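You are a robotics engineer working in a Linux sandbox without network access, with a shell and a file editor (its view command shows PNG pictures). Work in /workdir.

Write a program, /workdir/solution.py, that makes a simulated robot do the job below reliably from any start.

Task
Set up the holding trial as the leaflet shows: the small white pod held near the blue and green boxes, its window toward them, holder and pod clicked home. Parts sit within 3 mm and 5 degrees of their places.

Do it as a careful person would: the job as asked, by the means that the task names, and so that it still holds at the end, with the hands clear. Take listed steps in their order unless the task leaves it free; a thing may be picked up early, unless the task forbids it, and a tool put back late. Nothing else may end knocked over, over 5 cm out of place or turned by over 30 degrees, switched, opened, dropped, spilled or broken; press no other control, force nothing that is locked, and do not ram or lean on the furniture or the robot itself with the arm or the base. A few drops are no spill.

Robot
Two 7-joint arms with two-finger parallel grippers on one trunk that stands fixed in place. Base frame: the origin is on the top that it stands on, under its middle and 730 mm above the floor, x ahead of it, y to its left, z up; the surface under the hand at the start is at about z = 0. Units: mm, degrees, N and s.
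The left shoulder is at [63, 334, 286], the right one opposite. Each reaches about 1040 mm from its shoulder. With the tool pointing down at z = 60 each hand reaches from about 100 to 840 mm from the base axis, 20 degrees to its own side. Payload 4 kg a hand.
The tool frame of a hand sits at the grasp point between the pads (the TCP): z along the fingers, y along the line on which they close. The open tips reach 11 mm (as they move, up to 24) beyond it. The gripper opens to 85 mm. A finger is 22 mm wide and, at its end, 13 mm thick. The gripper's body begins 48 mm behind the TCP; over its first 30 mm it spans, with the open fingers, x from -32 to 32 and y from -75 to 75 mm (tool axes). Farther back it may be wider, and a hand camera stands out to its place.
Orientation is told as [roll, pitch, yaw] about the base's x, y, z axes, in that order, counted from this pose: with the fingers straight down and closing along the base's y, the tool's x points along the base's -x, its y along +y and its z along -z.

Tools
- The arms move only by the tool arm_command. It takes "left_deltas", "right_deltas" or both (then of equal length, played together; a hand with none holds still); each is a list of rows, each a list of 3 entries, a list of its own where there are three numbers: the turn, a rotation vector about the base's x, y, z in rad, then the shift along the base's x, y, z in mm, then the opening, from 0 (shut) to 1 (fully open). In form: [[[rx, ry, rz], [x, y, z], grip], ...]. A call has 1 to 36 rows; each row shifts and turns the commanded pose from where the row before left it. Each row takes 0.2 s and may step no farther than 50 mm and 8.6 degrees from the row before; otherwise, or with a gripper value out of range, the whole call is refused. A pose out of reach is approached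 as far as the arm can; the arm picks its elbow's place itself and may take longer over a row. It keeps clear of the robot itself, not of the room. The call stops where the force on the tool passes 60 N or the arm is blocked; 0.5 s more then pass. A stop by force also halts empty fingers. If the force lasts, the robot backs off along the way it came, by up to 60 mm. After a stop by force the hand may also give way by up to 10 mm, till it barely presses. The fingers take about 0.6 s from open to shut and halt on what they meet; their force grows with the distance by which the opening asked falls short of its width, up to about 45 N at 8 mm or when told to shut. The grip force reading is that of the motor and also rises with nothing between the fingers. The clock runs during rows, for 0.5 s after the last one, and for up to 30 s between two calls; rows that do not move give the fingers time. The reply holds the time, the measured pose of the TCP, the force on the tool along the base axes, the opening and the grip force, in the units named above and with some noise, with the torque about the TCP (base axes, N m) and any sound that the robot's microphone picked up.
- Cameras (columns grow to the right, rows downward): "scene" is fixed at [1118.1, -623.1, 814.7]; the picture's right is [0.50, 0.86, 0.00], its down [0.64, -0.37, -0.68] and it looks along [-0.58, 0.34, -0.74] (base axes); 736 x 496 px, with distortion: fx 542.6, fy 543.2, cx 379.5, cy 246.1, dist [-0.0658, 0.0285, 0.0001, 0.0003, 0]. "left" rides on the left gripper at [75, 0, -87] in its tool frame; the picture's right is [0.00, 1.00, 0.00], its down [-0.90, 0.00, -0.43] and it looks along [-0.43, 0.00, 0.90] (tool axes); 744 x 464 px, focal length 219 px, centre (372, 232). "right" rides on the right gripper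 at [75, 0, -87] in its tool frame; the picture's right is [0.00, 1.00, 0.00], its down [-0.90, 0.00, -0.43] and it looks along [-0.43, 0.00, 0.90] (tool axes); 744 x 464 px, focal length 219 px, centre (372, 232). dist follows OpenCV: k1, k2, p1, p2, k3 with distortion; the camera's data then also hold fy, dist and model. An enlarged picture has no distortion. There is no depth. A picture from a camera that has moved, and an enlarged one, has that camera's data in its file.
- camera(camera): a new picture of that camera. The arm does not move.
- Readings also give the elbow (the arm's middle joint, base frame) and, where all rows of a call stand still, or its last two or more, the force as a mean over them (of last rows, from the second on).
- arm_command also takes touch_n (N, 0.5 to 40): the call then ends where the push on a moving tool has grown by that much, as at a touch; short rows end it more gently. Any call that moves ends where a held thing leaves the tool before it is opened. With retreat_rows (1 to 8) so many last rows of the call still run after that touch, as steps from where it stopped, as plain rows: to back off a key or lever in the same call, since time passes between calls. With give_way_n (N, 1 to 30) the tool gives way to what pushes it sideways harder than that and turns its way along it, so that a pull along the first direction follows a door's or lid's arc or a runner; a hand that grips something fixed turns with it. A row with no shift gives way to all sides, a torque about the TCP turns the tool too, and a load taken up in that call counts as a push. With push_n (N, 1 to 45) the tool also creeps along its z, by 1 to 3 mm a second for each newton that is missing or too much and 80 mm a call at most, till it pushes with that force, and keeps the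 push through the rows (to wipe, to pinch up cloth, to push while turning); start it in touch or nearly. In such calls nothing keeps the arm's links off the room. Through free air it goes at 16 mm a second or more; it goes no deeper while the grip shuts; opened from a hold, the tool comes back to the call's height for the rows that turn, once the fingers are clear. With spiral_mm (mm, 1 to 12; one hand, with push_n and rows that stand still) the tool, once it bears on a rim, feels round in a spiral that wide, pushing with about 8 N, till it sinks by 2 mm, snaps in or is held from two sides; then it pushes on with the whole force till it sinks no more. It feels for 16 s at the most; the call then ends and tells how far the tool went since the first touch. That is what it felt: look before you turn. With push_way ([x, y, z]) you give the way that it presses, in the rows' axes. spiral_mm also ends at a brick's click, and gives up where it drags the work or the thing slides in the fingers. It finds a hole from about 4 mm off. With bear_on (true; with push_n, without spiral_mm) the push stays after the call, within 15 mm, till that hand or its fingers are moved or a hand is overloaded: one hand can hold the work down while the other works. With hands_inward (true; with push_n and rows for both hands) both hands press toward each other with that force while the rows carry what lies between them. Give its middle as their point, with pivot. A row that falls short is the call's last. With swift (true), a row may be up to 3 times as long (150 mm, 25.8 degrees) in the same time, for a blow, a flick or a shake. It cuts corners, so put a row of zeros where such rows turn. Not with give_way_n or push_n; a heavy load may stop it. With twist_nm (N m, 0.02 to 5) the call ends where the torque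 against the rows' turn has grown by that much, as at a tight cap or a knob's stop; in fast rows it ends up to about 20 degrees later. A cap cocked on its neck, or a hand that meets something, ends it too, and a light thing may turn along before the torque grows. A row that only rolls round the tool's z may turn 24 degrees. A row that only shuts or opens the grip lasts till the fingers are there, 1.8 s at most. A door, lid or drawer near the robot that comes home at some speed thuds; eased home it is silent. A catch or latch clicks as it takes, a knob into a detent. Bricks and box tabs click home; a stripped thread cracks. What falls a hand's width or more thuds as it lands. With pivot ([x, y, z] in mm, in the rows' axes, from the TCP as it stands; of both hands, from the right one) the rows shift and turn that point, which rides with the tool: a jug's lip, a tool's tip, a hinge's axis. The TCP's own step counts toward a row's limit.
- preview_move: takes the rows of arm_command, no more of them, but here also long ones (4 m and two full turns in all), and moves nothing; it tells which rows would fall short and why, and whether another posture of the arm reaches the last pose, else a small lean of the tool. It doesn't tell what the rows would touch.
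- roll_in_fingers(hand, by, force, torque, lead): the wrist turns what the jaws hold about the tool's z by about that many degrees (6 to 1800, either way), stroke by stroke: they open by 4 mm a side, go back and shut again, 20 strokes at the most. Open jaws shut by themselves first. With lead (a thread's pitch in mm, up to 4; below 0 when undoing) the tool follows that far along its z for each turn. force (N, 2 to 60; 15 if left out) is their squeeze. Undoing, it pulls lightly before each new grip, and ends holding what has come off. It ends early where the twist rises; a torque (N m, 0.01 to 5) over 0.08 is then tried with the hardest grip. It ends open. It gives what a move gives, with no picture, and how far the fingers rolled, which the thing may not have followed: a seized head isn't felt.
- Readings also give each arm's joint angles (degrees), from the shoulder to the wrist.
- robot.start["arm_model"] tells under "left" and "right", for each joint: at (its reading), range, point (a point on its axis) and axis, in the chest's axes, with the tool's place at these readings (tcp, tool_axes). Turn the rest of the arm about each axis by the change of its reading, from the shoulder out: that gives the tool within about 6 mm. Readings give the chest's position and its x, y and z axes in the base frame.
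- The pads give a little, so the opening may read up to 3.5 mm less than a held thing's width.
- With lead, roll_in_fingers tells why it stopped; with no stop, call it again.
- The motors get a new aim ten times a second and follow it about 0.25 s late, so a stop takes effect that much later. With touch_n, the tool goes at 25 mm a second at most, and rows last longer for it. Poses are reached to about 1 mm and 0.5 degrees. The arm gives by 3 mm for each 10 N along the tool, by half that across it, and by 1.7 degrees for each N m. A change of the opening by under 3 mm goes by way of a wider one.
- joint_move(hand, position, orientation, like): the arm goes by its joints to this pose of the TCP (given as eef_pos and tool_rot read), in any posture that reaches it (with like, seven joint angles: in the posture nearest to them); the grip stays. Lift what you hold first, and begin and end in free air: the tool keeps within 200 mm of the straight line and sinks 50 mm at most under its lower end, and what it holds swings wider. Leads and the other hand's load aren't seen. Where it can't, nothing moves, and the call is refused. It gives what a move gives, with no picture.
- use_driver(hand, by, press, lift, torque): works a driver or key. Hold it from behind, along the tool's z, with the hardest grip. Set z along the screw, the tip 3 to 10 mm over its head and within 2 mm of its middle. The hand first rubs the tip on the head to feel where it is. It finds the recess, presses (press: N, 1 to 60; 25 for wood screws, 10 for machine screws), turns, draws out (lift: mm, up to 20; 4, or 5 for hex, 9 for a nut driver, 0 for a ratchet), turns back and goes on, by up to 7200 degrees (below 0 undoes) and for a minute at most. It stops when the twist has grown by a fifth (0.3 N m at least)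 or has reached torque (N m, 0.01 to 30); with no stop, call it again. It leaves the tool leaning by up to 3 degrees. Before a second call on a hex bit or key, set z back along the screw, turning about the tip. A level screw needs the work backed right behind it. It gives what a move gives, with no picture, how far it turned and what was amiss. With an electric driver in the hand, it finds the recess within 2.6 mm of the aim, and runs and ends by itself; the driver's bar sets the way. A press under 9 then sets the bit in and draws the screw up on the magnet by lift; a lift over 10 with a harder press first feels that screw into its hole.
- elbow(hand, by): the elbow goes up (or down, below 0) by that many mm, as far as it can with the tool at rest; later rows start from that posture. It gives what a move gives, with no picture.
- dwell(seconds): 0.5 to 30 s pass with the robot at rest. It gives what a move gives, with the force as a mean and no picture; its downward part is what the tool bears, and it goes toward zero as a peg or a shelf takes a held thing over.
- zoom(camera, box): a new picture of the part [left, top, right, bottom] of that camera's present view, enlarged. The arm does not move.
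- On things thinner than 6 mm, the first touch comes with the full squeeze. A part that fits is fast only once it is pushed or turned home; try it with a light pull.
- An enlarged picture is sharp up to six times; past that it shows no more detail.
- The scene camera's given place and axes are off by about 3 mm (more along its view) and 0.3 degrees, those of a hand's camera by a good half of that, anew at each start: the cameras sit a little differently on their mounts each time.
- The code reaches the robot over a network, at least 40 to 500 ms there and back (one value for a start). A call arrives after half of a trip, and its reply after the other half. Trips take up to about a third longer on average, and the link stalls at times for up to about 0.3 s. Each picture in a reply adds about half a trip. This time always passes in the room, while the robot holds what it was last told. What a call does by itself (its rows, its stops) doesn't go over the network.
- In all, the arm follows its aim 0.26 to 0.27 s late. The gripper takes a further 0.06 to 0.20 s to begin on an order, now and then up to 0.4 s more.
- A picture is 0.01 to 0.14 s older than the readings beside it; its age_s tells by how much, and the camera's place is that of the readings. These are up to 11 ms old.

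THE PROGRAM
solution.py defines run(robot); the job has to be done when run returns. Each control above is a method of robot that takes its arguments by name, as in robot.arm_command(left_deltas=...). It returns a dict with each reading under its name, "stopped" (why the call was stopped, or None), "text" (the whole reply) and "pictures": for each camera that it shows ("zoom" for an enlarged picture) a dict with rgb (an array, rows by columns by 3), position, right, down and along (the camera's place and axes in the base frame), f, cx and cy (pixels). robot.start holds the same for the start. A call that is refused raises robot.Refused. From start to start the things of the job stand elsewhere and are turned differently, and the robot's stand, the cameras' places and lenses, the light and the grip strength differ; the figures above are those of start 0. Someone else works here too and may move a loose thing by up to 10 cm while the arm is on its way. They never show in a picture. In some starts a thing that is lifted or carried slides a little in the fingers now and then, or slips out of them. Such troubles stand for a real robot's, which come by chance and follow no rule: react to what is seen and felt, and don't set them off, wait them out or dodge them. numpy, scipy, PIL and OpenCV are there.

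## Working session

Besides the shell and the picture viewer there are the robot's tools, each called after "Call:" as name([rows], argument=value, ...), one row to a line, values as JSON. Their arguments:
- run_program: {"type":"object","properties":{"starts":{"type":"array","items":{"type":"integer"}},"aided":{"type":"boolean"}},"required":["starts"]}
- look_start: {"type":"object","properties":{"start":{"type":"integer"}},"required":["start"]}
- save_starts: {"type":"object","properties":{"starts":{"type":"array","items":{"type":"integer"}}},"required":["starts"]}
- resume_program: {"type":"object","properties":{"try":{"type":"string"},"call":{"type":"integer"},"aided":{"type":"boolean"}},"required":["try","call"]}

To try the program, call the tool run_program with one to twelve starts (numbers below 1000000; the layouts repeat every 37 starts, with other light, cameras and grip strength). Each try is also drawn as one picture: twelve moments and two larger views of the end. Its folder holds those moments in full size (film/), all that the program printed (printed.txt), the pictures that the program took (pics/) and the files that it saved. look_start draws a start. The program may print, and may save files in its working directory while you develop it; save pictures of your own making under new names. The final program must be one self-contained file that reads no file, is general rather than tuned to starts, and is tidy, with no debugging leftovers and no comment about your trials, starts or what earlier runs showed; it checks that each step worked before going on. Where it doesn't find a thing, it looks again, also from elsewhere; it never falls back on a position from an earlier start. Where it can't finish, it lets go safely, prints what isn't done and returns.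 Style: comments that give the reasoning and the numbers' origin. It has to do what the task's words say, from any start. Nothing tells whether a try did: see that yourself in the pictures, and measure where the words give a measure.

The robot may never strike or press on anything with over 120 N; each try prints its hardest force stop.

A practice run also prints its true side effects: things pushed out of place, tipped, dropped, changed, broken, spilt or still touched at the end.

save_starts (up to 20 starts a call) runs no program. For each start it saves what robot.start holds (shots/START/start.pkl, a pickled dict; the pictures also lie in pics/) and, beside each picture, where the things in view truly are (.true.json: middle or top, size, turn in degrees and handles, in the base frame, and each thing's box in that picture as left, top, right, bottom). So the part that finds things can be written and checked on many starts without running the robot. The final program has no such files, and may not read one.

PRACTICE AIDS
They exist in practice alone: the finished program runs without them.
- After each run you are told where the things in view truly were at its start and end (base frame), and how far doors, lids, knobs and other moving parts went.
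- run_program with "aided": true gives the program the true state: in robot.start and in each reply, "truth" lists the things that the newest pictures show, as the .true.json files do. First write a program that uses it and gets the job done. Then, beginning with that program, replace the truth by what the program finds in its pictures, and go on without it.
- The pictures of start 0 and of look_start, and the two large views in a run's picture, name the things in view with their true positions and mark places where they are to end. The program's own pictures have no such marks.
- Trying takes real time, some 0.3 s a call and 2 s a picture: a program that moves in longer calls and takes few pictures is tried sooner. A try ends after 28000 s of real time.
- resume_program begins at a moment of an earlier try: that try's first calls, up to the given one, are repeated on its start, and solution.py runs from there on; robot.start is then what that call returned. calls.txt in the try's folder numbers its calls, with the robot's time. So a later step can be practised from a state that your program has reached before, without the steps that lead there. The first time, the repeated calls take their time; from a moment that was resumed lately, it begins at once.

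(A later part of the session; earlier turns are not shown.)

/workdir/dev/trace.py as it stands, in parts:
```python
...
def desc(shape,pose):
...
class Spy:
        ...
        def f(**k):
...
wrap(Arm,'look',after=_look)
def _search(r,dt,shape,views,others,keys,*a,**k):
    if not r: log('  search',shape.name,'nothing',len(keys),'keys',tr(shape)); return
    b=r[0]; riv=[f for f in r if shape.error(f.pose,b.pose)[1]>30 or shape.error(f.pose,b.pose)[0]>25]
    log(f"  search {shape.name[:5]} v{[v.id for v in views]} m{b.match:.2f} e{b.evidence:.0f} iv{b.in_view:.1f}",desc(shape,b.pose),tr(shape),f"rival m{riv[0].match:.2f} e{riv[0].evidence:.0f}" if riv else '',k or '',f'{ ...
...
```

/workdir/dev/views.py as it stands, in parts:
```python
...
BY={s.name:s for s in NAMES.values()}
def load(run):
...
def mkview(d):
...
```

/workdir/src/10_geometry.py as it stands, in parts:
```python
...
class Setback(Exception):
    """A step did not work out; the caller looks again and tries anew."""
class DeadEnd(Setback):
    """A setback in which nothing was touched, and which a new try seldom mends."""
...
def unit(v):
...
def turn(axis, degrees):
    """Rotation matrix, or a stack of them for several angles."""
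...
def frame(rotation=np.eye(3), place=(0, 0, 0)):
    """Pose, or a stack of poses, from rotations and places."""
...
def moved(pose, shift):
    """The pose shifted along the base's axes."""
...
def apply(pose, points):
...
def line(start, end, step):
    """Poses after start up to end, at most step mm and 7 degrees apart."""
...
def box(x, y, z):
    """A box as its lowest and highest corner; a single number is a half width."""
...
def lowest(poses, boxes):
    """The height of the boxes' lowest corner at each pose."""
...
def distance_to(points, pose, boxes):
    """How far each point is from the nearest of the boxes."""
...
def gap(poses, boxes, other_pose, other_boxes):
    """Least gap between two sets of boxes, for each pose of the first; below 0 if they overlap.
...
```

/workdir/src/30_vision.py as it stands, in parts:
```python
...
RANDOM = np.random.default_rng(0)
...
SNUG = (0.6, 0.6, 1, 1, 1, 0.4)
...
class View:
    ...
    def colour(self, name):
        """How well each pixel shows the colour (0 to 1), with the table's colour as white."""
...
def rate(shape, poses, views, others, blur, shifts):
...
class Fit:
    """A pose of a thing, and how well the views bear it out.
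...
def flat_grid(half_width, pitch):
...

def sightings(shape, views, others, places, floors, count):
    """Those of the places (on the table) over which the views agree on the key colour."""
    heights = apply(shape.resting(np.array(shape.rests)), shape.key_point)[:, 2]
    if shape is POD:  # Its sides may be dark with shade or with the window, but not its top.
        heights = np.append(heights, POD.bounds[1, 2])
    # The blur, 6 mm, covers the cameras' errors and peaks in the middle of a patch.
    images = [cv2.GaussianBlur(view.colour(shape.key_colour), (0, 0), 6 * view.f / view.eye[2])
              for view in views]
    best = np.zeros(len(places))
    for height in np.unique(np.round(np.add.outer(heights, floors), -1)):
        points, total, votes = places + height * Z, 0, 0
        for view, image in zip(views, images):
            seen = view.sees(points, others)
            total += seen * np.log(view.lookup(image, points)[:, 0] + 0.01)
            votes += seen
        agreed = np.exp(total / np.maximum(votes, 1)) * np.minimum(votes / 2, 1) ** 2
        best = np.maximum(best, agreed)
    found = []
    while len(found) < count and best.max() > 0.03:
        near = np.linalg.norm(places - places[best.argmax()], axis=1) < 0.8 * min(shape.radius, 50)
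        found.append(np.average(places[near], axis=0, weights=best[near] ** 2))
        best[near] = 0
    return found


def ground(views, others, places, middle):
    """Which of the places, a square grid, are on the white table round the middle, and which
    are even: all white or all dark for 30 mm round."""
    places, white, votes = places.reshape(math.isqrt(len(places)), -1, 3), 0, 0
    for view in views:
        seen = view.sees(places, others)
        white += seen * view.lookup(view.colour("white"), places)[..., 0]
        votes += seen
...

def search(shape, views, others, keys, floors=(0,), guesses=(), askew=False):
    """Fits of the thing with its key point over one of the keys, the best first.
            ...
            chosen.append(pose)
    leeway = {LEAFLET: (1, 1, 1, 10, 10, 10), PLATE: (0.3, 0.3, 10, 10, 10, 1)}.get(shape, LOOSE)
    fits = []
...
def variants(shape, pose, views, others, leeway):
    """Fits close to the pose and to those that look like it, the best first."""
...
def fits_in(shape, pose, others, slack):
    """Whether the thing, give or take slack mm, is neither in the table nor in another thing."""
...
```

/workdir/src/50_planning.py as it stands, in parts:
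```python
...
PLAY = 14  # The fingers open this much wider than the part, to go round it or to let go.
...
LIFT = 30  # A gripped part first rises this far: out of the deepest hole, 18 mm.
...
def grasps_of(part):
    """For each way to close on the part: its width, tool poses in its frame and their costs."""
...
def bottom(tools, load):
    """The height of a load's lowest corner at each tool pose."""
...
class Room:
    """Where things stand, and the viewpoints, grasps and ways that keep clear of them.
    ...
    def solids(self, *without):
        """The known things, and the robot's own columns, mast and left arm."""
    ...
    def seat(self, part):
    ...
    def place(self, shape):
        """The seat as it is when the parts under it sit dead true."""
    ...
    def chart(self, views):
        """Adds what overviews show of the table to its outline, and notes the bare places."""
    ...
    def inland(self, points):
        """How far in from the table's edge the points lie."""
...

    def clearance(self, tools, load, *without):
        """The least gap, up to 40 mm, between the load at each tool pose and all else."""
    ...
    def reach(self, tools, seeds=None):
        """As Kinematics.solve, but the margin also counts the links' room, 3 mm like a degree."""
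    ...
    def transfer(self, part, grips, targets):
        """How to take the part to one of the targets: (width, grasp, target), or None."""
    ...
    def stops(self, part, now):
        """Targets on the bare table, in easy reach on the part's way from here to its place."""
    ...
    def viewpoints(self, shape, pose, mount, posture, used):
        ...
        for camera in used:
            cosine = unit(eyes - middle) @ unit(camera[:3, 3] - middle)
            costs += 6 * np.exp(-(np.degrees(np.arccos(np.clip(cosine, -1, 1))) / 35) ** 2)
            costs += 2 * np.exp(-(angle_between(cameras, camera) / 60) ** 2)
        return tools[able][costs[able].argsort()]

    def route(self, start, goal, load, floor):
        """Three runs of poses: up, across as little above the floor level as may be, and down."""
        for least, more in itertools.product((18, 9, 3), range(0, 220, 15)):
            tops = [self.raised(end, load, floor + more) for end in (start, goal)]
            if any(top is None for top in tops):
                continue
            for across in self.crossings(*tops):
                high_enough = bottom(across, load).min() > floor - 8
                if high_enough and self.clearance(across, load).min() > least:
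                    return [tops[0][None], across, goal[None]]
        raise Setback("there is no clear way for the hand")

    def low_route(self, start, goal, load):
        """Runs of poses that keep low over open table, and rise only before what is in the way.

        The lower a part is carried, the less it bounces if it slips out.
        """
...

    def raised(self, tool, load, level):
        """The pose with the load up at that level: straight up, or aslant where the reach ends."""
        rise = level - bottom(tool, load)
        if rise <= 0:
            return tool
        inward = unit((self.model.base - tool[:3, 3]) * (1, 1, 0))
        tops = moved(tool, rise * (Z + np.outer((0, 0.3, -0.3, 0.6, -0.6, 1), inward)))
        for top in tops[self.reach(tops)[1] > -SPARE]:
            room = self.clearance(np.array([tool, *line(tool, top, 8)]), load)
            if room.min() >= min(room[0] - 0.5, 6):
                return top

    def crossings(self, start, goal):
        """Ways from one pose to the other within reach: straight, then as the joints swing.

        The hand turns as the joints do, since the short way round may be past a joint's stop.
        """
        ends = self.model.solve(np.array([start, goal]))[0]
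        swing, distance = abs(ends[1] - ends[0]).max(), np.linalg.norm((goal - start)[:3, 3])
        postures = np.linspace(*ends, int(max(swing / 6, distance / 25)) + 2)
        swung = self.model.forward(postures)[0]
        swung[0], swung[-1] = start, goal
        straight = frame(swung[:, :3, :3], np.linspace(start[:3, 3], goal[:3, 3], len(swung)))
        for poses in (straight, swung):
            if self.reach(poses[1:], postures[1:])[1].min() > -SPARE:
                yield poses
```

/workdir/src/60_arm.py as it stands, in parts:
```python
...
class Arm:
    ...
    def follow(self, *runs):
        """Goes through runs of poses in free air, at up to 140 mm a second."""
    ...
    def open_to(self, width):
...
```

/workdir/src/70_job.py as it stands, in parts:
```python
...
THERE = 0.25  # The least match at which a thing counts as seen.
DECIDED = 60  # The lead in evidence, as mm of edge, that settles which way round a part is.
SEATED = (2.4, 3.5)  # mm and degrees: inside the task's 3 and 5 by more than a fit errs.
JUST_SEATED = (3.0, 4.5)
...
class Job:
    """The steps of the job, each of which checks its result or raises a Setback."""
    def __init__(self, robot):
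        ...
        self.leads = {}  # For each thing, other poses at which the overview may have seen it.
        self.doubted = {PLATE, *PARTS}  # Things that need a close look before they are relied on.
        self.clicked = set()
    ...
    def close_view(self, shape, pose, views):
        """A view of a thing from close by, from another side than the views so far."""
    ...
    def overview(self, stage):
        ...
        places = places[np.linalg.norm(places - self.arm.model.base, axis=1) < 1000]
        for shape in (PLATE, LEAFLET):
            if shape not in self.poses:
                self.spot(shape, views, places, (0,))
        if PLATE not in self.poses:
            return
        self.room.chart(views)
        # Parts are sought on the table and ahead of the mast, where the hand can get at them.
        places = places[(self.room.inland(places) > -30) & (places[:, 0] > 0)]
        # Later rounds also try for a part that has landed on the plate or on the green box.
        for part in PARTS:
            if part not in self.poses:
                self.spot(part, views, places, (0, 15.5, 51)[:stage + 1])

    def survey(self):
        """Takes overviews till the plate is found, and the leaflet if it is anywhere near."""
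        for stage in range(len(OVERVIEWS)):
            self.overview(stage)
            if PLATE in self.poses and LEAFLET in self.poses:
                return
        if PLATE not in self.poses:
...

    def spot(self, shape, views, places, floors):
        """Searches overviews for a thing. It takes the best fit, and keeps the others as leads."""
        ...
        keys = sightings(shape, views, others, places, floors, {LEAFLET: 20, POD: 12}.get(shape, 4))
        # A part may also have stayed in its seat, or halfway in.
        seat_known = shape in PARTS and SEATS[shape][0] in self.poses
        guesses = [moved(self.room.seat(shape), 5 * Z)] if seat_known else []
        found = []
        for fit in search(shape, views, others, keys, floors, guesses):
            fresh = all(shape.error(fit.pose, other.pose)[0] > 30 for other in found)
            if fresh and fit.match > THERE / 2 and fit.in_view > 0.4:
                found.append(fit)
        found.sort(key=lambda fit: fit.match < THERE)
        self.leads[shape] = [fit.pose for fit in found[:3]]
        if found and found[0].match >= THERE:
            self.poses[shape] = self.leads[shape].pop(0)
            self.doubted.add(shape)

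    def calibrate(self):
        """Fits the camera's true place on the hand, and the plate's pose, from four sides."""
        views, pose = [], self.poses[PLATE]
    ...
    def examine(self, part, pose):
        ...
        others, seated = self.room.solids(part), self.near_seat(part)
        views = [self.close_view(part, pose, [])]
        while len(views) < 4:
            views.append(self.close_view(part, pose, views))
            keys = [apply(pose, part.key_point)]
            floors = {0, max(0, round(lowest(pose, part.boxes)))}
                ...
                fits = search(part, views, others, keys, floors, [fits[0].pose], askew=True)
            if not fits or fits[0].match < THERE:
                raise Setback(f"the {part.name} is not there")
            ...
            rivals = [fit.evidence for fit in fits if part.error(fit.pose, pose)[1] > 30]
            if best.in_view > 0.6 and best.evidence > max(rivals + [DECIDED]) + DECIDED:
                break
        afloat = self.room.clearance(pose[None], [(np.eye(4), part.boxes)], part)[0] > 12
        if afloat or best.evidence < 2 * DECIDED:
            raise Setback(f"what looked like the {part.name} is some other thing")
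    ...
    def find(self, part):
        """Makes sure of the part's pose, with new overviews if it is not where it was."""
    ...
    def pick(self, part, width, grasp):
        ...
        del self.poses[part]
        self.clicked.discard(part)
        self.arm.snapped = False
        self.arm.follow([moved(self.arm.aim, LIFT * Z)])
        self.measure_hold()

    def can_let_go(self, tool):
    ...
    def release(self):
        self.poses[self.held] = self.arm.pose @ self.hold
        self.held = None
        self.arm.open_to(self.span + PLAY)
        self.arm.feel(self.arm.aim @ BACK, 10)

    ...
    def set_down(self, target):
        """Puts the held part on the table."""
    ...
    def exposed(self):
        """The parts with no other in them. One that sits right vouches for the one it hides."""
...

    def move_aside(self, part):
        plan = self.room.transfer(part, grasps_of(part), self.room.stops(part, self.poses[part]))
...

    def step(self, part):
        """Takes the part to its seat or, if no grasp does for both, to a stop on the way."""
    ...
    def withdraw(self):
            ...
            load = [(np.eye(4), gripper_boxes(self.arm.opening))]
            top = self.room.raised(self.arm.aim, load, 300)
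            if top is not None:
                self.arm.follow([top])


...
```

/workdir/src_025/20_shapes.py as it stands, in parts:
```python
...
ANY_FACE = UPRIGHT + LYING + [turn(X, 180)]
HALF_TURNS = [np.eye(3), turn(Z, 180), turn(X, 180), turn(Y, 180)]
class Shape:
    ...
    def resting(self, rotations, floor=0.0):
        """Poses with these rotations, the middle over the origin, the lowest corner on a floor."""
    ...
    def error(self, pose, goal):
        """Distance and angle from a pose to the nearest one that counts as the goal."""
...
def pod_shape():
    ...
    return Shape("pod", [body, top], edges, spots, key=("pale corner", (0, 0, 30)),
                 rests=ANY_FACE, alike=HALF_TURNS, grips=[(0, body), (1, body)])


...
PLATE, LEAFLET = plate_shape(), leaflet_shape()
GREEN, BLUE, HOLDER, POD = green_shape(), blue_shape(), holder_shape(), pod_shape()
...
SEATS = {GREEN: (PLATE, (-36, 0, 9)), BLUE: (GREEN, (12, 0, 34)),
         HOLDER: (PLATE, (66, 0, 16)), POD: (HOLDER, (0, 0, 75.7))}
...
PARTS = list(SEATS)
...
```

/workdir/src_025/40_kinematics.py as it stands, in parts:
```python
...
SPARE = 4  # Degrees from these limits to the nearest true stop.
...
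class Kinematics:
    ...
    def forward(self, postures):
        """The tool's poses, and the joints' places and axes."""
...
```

View /workdir/v.png

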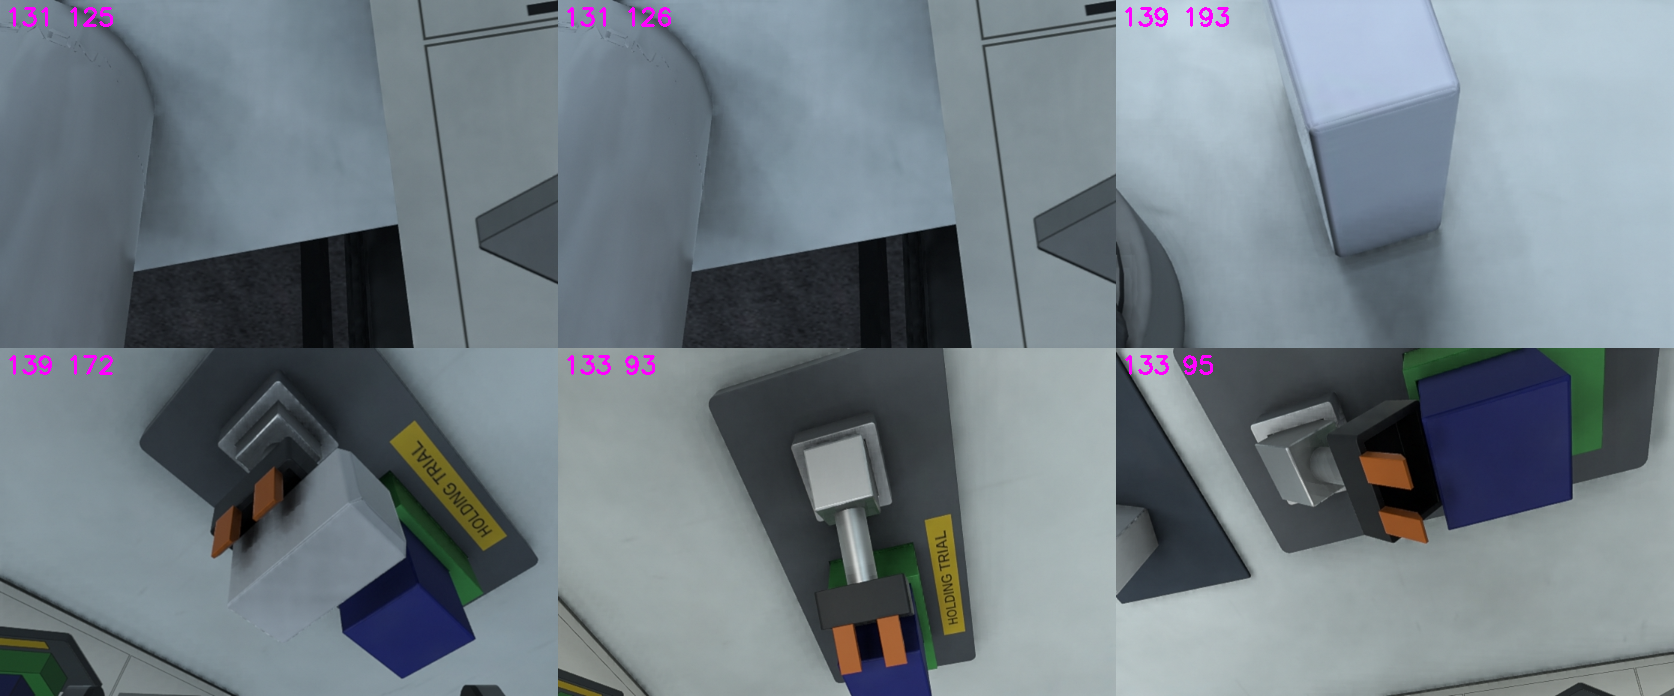

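```bash
cd /workdir; python3 - <<'P'
def sub(f,a,b,n=1):
    s=open(f).read(); assert s.count(a)==n,(f,a,s.count(a)); open(f,'w').write(s.replace(a,b))
def between(f,a,b,new):
    s=open(f).read(); i=s.index(a); j=s.index(b,i) if b else len(s); open(f,'w').write(s[:i]+new+s[j:])
G,S,V,P,A,J='src/10_geometry.py','src/20_shapes.py','src/30_vision.py','src/50_planning.py','src/60_arm.py','src/70_job.py'

# vision
sub(V,'''def sightings(shape, views, others, places, floors, count):
    """Those of the places (on the table) over which the views agree on the key colour."""
''','''def sightings(shape, views, others, places, count):
    """Where among the places the views agree on the key colour, each with the floors there."""
''')
sub(V,'np.unique(np.round(np.add.outer(heights, floors), -1))','np.unique(np.round(heights, -1))')
between(V,'''    found = []
    while len(found) < count''','def ground','''    found = []
    for _ in range(count):
        if best.max() < 0.03:
            break
        apart = np.linalg.norm((places - places[best.argmax()])[:, :2], axis=1)
        near = apart < 0.8 * min(shape.radius, 50)
        x, y, _ = np.average(places[near], axis=0, weights=best[near] ** 2)
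        found += [(x, y, floor) for floor in np.unique(places[near, 2])]
        best[near] = 0
    return found


''')
between(V,'def search(','    leeway = {LEAFLET','''def standing(shape, keys):
    """Poses to try: each way to rest, with the key point over a key (x, y and the floor)."""
    pitch = 4 if shape.radius < 200 else 7
    headings = np.linspace(0, 360, int(6.3 * shape.radius / (2.2 * pitch)), endpoint=False)
    rotations = np.array([turn(Z, headings) @ rest for rest in shape.rests]).reshape(-1, 3, 3)
    poses = [shape.resting(rotations, floor) for _, _, floor in keys]
    poses = [moved(at, (key - apply(at, shape.key_point)) * (1, 1, 0))
             for key, at in zip(keys, poses)]
    return np.reshape(poses, (-1, 4, 4)), flat_grid(5 * pitch, pitch), pitch


def leaning(shape, key):
    """Poses to try with the key point near a key: tipped on an edge, or turned anyhow."""
    tipped = [turn(Z, np.arange(0, 360, 10)) @ turn(axis, angle)
              for axis in (X, Y) for angle in range(0, 360, 10)]
    rotations = np.concatenate(tipped + [Rotation.random(1000, RANDOM).as_matrix()])
    shifts = np.concatenate([flat_grid(15, 5) + height * Z for height in range(-15, 16, 5)])
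    return frame(rotations, key - rotations @ shape.key_point), shifts, 5


def search(shape, views, others, trials, count=6, guesses=()):
    """Fits of the thing, the best first. trials: poses, a grid of shifts, and its pitch.

    The best count of the trials and the guesses are tipped at random, since a thing may lean,
    and fitted to the edges.
    """
    (poses, grid, pitch), rough = trials, []
    for first in range(0, len(poses), 150):
        batch = poses[first:first + 150]
        scores = rate(shape, batch, views, others, 0.55 * pitch, grid)
        rough += zip(scores.max(1), moved(batch, grid[scores.argmax(1)]))
    chosen = []
    for _, pose in sorted(rough, key=lambda entry: -entry[0]):
        if len(chosen) == count:
            break
        fresh = all(np.hypot(*shape.error(pose, other @ alike)) > 22
                    for other in chosen for alike in shape.alike)
        if fresh and fits_in(shape, pose, others, 8):
            chosen.append(pose)
''')

# shapes: the pod may also be held end to end
sub(S,'''rests=ANY_FACE, alike=HALF_TURNS, grips=[(0, body), (1, body)])''','''rests=ANY_FACE, alike=HALF_TURNS,
                 grips=[(0, body), (1, body), (2, box(11.3, 16.3, (0, 60)))])''')

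# planning
sub(P,'''    def clearance(self, tools, load, *without):''','''    def perches(self, part):
        """Places on and against the plate and the earlier parts, where this one may land."""
        near = self.places[np.linalg.norm(self.places - self.poses[PLATE][:3, 3], axis=1) < 140]
        points = np.concatenate([near + height * Z for height in range(16, 120, 18)])
        gaps = np.min([distance_to(points, self.place(shape), shape.boxes)
                       for shape in [PLATE] + PARTS[:PARTS.index(part)]], axis=0)
        return points[(gaps > 0) & (gaps < 10)]

    def clearance(self, tools, load, *without):''')
sub(P,'''            cosine = unit(eyes - middle) @ unit(camera[:3, 3] - middle)
            costs += 6 * np.exp(-(np.degrees(np.arccos(np.clip(cosine, -1, 1))) / 35) ** 2)
''','''            cosine = unit(eyes - middle) @ unit(camera[:3, 3] - middle)
            apart = np.degrees(np.arccos(np.clip(cosine, -1, 1)))
            able &= apart > 10
            costs += 6 * np.exp(-(apart / 35) ** 2)
''')
between(P,'    def route(self','    def low_route','''    def route(self, start, goal, load, floor):
        """Three runs of poses: up, across as little above the floor level as may be, and down."""
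        best, most = None, 1
        for level in range(floor, floor + 220, 15):
            tops = [self.raised(end, load, level) for end in (start, goal)]
            for across in self.crossings(*tops):
                room = self.clearance(across, load).min()
                if room > most + 2 and bottom(across, load).min() > floor - 8:
                    best, most = [tops[0][None], across, goal[None]], room
                if most > 18:
                    return best
        if best is None:
            raise Setback("there is no clear way for the hand")
        return best

''')
between(P,'    def raised(self',None,'''    def raised(self, tool, load, level):
        """The pose with the load up at that level: straight up if it can be, else aslant.

        If there is no way up, it is the pose as it is.
        """
        rise = level - bottom(tool, load)
        if rise <= 0:
            return tool
        inward = unit((self.model.base - tool[:3, 3]) * (1, 1, 0))
        sides = turn(Z, (0, 180, 90, -90, 45, -45, 135, -135)) @ inward
        ways = np.vstack([Z] + [Z + slant * sides for slant in (0.3, 0.6, 1)])
        tops = moved(tool, rise * ways)
        for top in tops[self.reach(tops)[1] > -SPARE]:
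            room = self.clearance(np.array([tool, *line(tool, top, 8)]), load)
            if room.min() >= min(room[0] - 0.5, 6):
                return top
        return tool

    def crossings(self, start, goal):
        """Ways from one pose to the other within reach: straight, then as the joints swing.

        The hand turns as the joints do, since the short way round may be past a joint's stop.
        """
        ends, margins = self.reach(np.array([start, goal]))
        swing, distance = abs(ends[1] - ends[0]).max(), np.linalg.norm((goal - start)[:3, 3])
        postures = np.linspace(*ends, int(max(swing / 6, distance / 25)) + 2)
        swung = self.model.forward(postures)[0]
        swung[0], swung[-1] = start, goal
        straight = frame(swung[:, :3, :3], np.linspace(start[:3, 3], goal[:3, 3], len(swung)))
        # An arm that has got outside the limits has to be let back in.
        least = np.linspace(np.clip(margins[0] - 1, -40, -SPARE), -SPARE, len(swung))
        for poses in (straight, swung):
            if (self.reach(poses, postures)[1] > least).all():
                yield poses
''')

# job
sub(J,'''        self.doubted = {PLATE, *PARTS}''','''        self.falls = {}  # Where the hand was when it lost a part that is still to be picked up.
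        self.doubted = {PLATE, *PARTS}''')
between(J,'''        for shape in (PLATE, LEAFLET):
            if shape not in self.poses:''','    def survey(','''        for shape in (PLATE, LEAFLET):
            if shape not in self.poses:
                self.spot(shape, views, places)
        if PLATE not in self.poses:
            return
        self.room.chart(views)
        # Parts are sought where the hand can get at them: ahead of the mast, clear of the robot.
        rooms = np.min([distance_to(places, *solid) for solid in self.room.robot], axis=0)
        table = places[(self.room.inland(places) > -30) & (places[:, 0] > 0) & (rooms > 65)]
        for part in PARTS:
            if part not in self.poses:
                places = table
                if stage > 0 or part in self.falls:
                    places = np.vstack([table, self.room.perches(part)])
                if part in self.falls:  # Its bounce and someone's shove take it no farther.
                    places = places[np.linalg.norm((places - self.falls[part])[:, :2], axis=1) < 350]
                self.spot(part, views, places)

''')
between(J,'    def spot(','        # A part may also have stayed','''    def spot(self, shape, views, places):
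        """Searches overviews for a thing. It takes the best fit, and keeps the others as leads."""
        others, count = self.room.solids(), {LEAFLET: 20, POD: 12}.get(shape, 4)
        trials = standing(shape, sightings(shape, views, others, places, count))
''')
sub(J,'''        seat_known = shape in PARTS and SEATS[shape][0] in self.poses
        guesses = [moved(self.room.seat(shape), 5 * Z)] if seat_known else []
''','''        guesses = [moved(self.room.place(shape), 5 * Z)] if shape in PARTS else []
''')
sub(J,'search(shape, views, others, keys, floors, guesses)','search(shape, views, others, trials, count + 4, guesses)')
between(J,'''            keys = [apply(pose, part.key_point)]''','''            if not fits or fits[0].match < THERE:''','''            key = apply(pose, part.key_point)
            # A seat hides much of a part but leaves it little play, so that is tried first.
            fits = variants(part, pose, views, others, SNUG) if seated else []
            if not fits or fits[0].match < 1.6 * THERE:
                floors = {0, max(0, round(lowest(pose, part.boxes)))}
                trials = standing(part, [(*key[:2], floor) for floor in floors])
                fits = search(part, views, others, trials, guesses=[pose])
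            if fits and THERE / 2 < fits[0].match < 1.6 * THERE:
                fits = search(part, views, others, leaning(part, key), guesses=[fits[0].pose])
''')
sub(J,'''            if best.in_view > 0.6 and best.evidence > max(rivals + [DECIDED]) + DECIDED:
''','''            if best.in_view > 0.6 and best.evidence > max(max(rivals, default=0) + DECIDED, least):
''')
sub(J,'''        if afloat or best.evidence < 2 * DECIDED:''','''        if afloat or best.evidence < least:''')
sub(J,'''        views = [self.close_view(part, pose, [])]
''','''        least = 0 if seated else PROVEN
        views = [self.close_view(part, pose, [])]
''')
sub(J,'''SEATED = (2.4''','''PROVEN = 240  # More evidence than chance edges give, such as the table's or a shadow's.
SEATED = (2.4''')
sub(J,'''        self.clicked.discard(part)
        self.arm.snapped = False
        self.arm.follow([moved(self.arm.aim, LIFT * Z)])
''','''        self.clicked.discard(part)
        self.arm.snapped = False
        self.arm.follow([moved(self.arm.aim, LIFT * Z)])
        self.falls.pop(part, None)
''')
sub(J,'''                self.held = None
                self.arm.open_to(max(self.arm.width, self.span) + PLAY)
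''','''                if part not in self.poses:
                    self.falls[part] = self.arm.pose[:3, 3]
                self.held = None
                self.arm.open_to(max(self.arm.width, self.span) + PLAY)
''')
between(J,'    def move_aside(','    def step(','''    def move_aside(self, part, waiting=()):
        """Takes the part to a stop. If it is hemmed in, the parts next to it go first."""
        while True:
            pose, waiting = self.poses[part], {part, *waiting}
            if plan := self.room.transfer(part, grasps_of(part), self.room.stops(part, pose)):
                self.pick(part, *plan[:2])
                self.set_down(plan[2])
                return
            gaps = {other: gap(pose[None], part.boxes, self.poses[other], other.boxes)[0]
                    for other in self.exposed() & set(self.poses) - waiting}
            if min(gaps.values(), default=np.inf) > 60:
                raise DeadEnd(f"the {part.name} can't be gripped where it is")
            neighbour = min(gaps, key=gaps.get)
            self.find(neighbour)
            self.move_aside(neighbour, waiting)
            waiting.add(neighbour)
            self.find(part)

''')
sub(J,'''            top = self.room.raised(self.arm.aim, load, 300)
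            if top is not None:
                self.arm.follow([top])
''','''            self.arm.follow([self.room.raised(self.arm.aim, load, 300)])
''')
s=open('dev/trace.py').read()
s=s.replace("def _search(r,dt,shape,views,others,keys,*a,**k):","def _search(r,dt,shape,views,others,keys,*a,**k):\n    k='leaning' if len(keys[1])>200 else ''; keys=keys[0]")
open('dev/trace.py','w').write(s)
P
./build.sh; awk 'length>100' src/*.py
cat > dev/o2.py <<'P'
# replays spot() for a part on saved overview pictures: RUN:PART:firstview:n
exec(open('/workdir/dev/views.py').read().split("if __name__")[0])
for a in sys.argv[1:]:
    run,name,first,n=a.split(':'); first,n=int(first),int(n); part=BY[name]
    D=load(run); V=D['views']; job=Job.__new__(Job); job.room=room=Room(MODEL); job.poses=room.poses; job.leads={}; job.doubted=set()
    room.poses.update({BY[k]:p for k,p in V[first]['poses'].items() if k!=name}); views=[mkview(d) for d in V[first:first+n]]
    T=V[first+n-1]['truth'][name]; room.chart(views); places=room.places
    rooms=np.min([distance_to(places,*s) for s in room.robot],axis=0); table=places[(room.inland(places)>-30)&(places[:,0]>0)&(rooms>65)]
    places=np.vstack([table,room.perches(part)]); places=places[np.linalg.norm((places-room.place(part)[:3,3])[:,:2],axis=1)<350]
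    t=time.time(); job.spot(part,views,places); L=([room.poses.pop(part)] if part in room.poses else [])+job.leads[part]
    print(a,'truth',T['centre'],T['yaw'],T['tilt'],f'{time.time()-t:.0f}s',sorted(k.name[:3] for k in room.poses))
    for p in L: f=Fit(part,p,views,room.solids()); print('    ',desc(part,p),f'm{f.match:.2f} e{f.evidence:.0f}')
    del D,V
P
f(){ cut -c1-150; }; for s in 115 125 131 133 139; do echo == $s; grep -A6 "DROP pod\|DROP holder" runs/026_start$s/log.txt | grep "search" | sed -E 's/rival.*//' | f; done
```

```text
1832 solution.py
                    places = places[np.linalg.norm((places - self.falls[part])[:, :2], axis=1) < 350]
== 115
 472.4 c216   search holde v[33, 34, 35, 36] m0.58 e998 iv2.0 (471.2,-203.8,19.8) y130.7 t86.7 T(471, -203, 19) y123 t86 
 705.5 c338   search holder nothing 2 keys T(543, -310, 73) y135 t0
 705.5 c338   search pod v[51, 52, 53, 54] m0.33 e111 iv0.8 (88.2,-425.2,20.1) y57.7 t83.9 T(537, -320, 137) y131 t0 
2253.2 c964   search pod v[156, 157, 158, 159] m0.70 e826 iv2.2 (428.1,-458.4,12.9) y99.6 t88.3 T(428, -457, 14) y68 t90 
== 125
 368.8 c168   search holde v[28, 29, 30, 31] m0.63 e927 iv1.7 (401.9,-171.7,27.2) y-47.9 t94.8 T(402, -171, 27) y-45 t94 
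 844.0 c408   search pod v[69, 70, 71, 72] m0.67 e753 iv2.2 (582.2,-140.4,13.9) y149.8 t88.9 T(583, -140, 14) y0 t90 
 995.7 c486   search holde v[81, 82, 83, 84] m0.20 e198 iv2.0 (473.0,-240.7,74.6) y135.1 t0.8 T(473, -239, 73) y135 t0 
 995.7 c486   search pod v[81, 82, 83, 84] m0.41 e156 iv0.8 (36.0,-423.6,23.2) y45.5 t95.7 T(471, -238, 133) y135 t18 
== 131
 747.6 c375   search holde v[58, 59, 60, 61] m0.44 e911 iv2.1 (464.3,-242.1,89.1) y135.3 t0.6 T(464, -243, 91) y135 t0 
 944.0 c492   search pod v[76, 77, 78, 79] m0.73 e885 iv2.2 (414.7,-437.5,13.0) y97.8 t89.1 T(415, -437, 14) y148 t90 
1374.2 c697   search pod v[107, 108, 109, 110] m0.33 e112 iv1.3 (53.7,-445.3,19.6) y44.5 t83.7 T(479, -288, 44) y-39 t101 
== 133
 881.1 c435   search holde v[70, 71, 72, 73] m0.05 e-492 iv1.6 (580.1,-130.7,73.2) y54.9 t19.0 T(494, -261, 69) y135 t47 
2251.5 c1125   search pod v[179, 180, 181, 182] m0.77 e962 iv2.3 (405.9,-213.3,28.6) y44.6 t114.8 T(406, -214, 29) y44 t116 
2502.9 c1240   search pod v[196, 197, 198, 199] m0.69 e758 iv2.2 (576.4,-430.3,19.9) y112.8 t106.5 T(576, -431, 22) y123 t108 
== 139
 616.5 c271   search holde v[42, 43, 44, 45] m0.10 e-279 iv1.4 (606.8,-381.2,68.2) y127.2 t14.7 T(568, -398, 73) y121 t0 
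1117.9 c513   search pod v[80, 81, 82, 83] m0.71 e593 iv1.6 (752.5,-365.5,11.0) y-78.2 t88.3 T(750, -365, 14) y-108 t90 
1450.0 c658   search holde v[102, 103, 104, 105] m0.26 e177 iv1.6 (614.4,-381.0,72.5) y135.4 t1.3 T(614, -381, 73) y135 t0 
1450.0 c658   search pod v[102, 103, 104, 105] m0.30 e81 iv1.2 (583.0,-121.4,44.3) y-134.9 t161.1 T(619, -371, 135) y143 t40 
```

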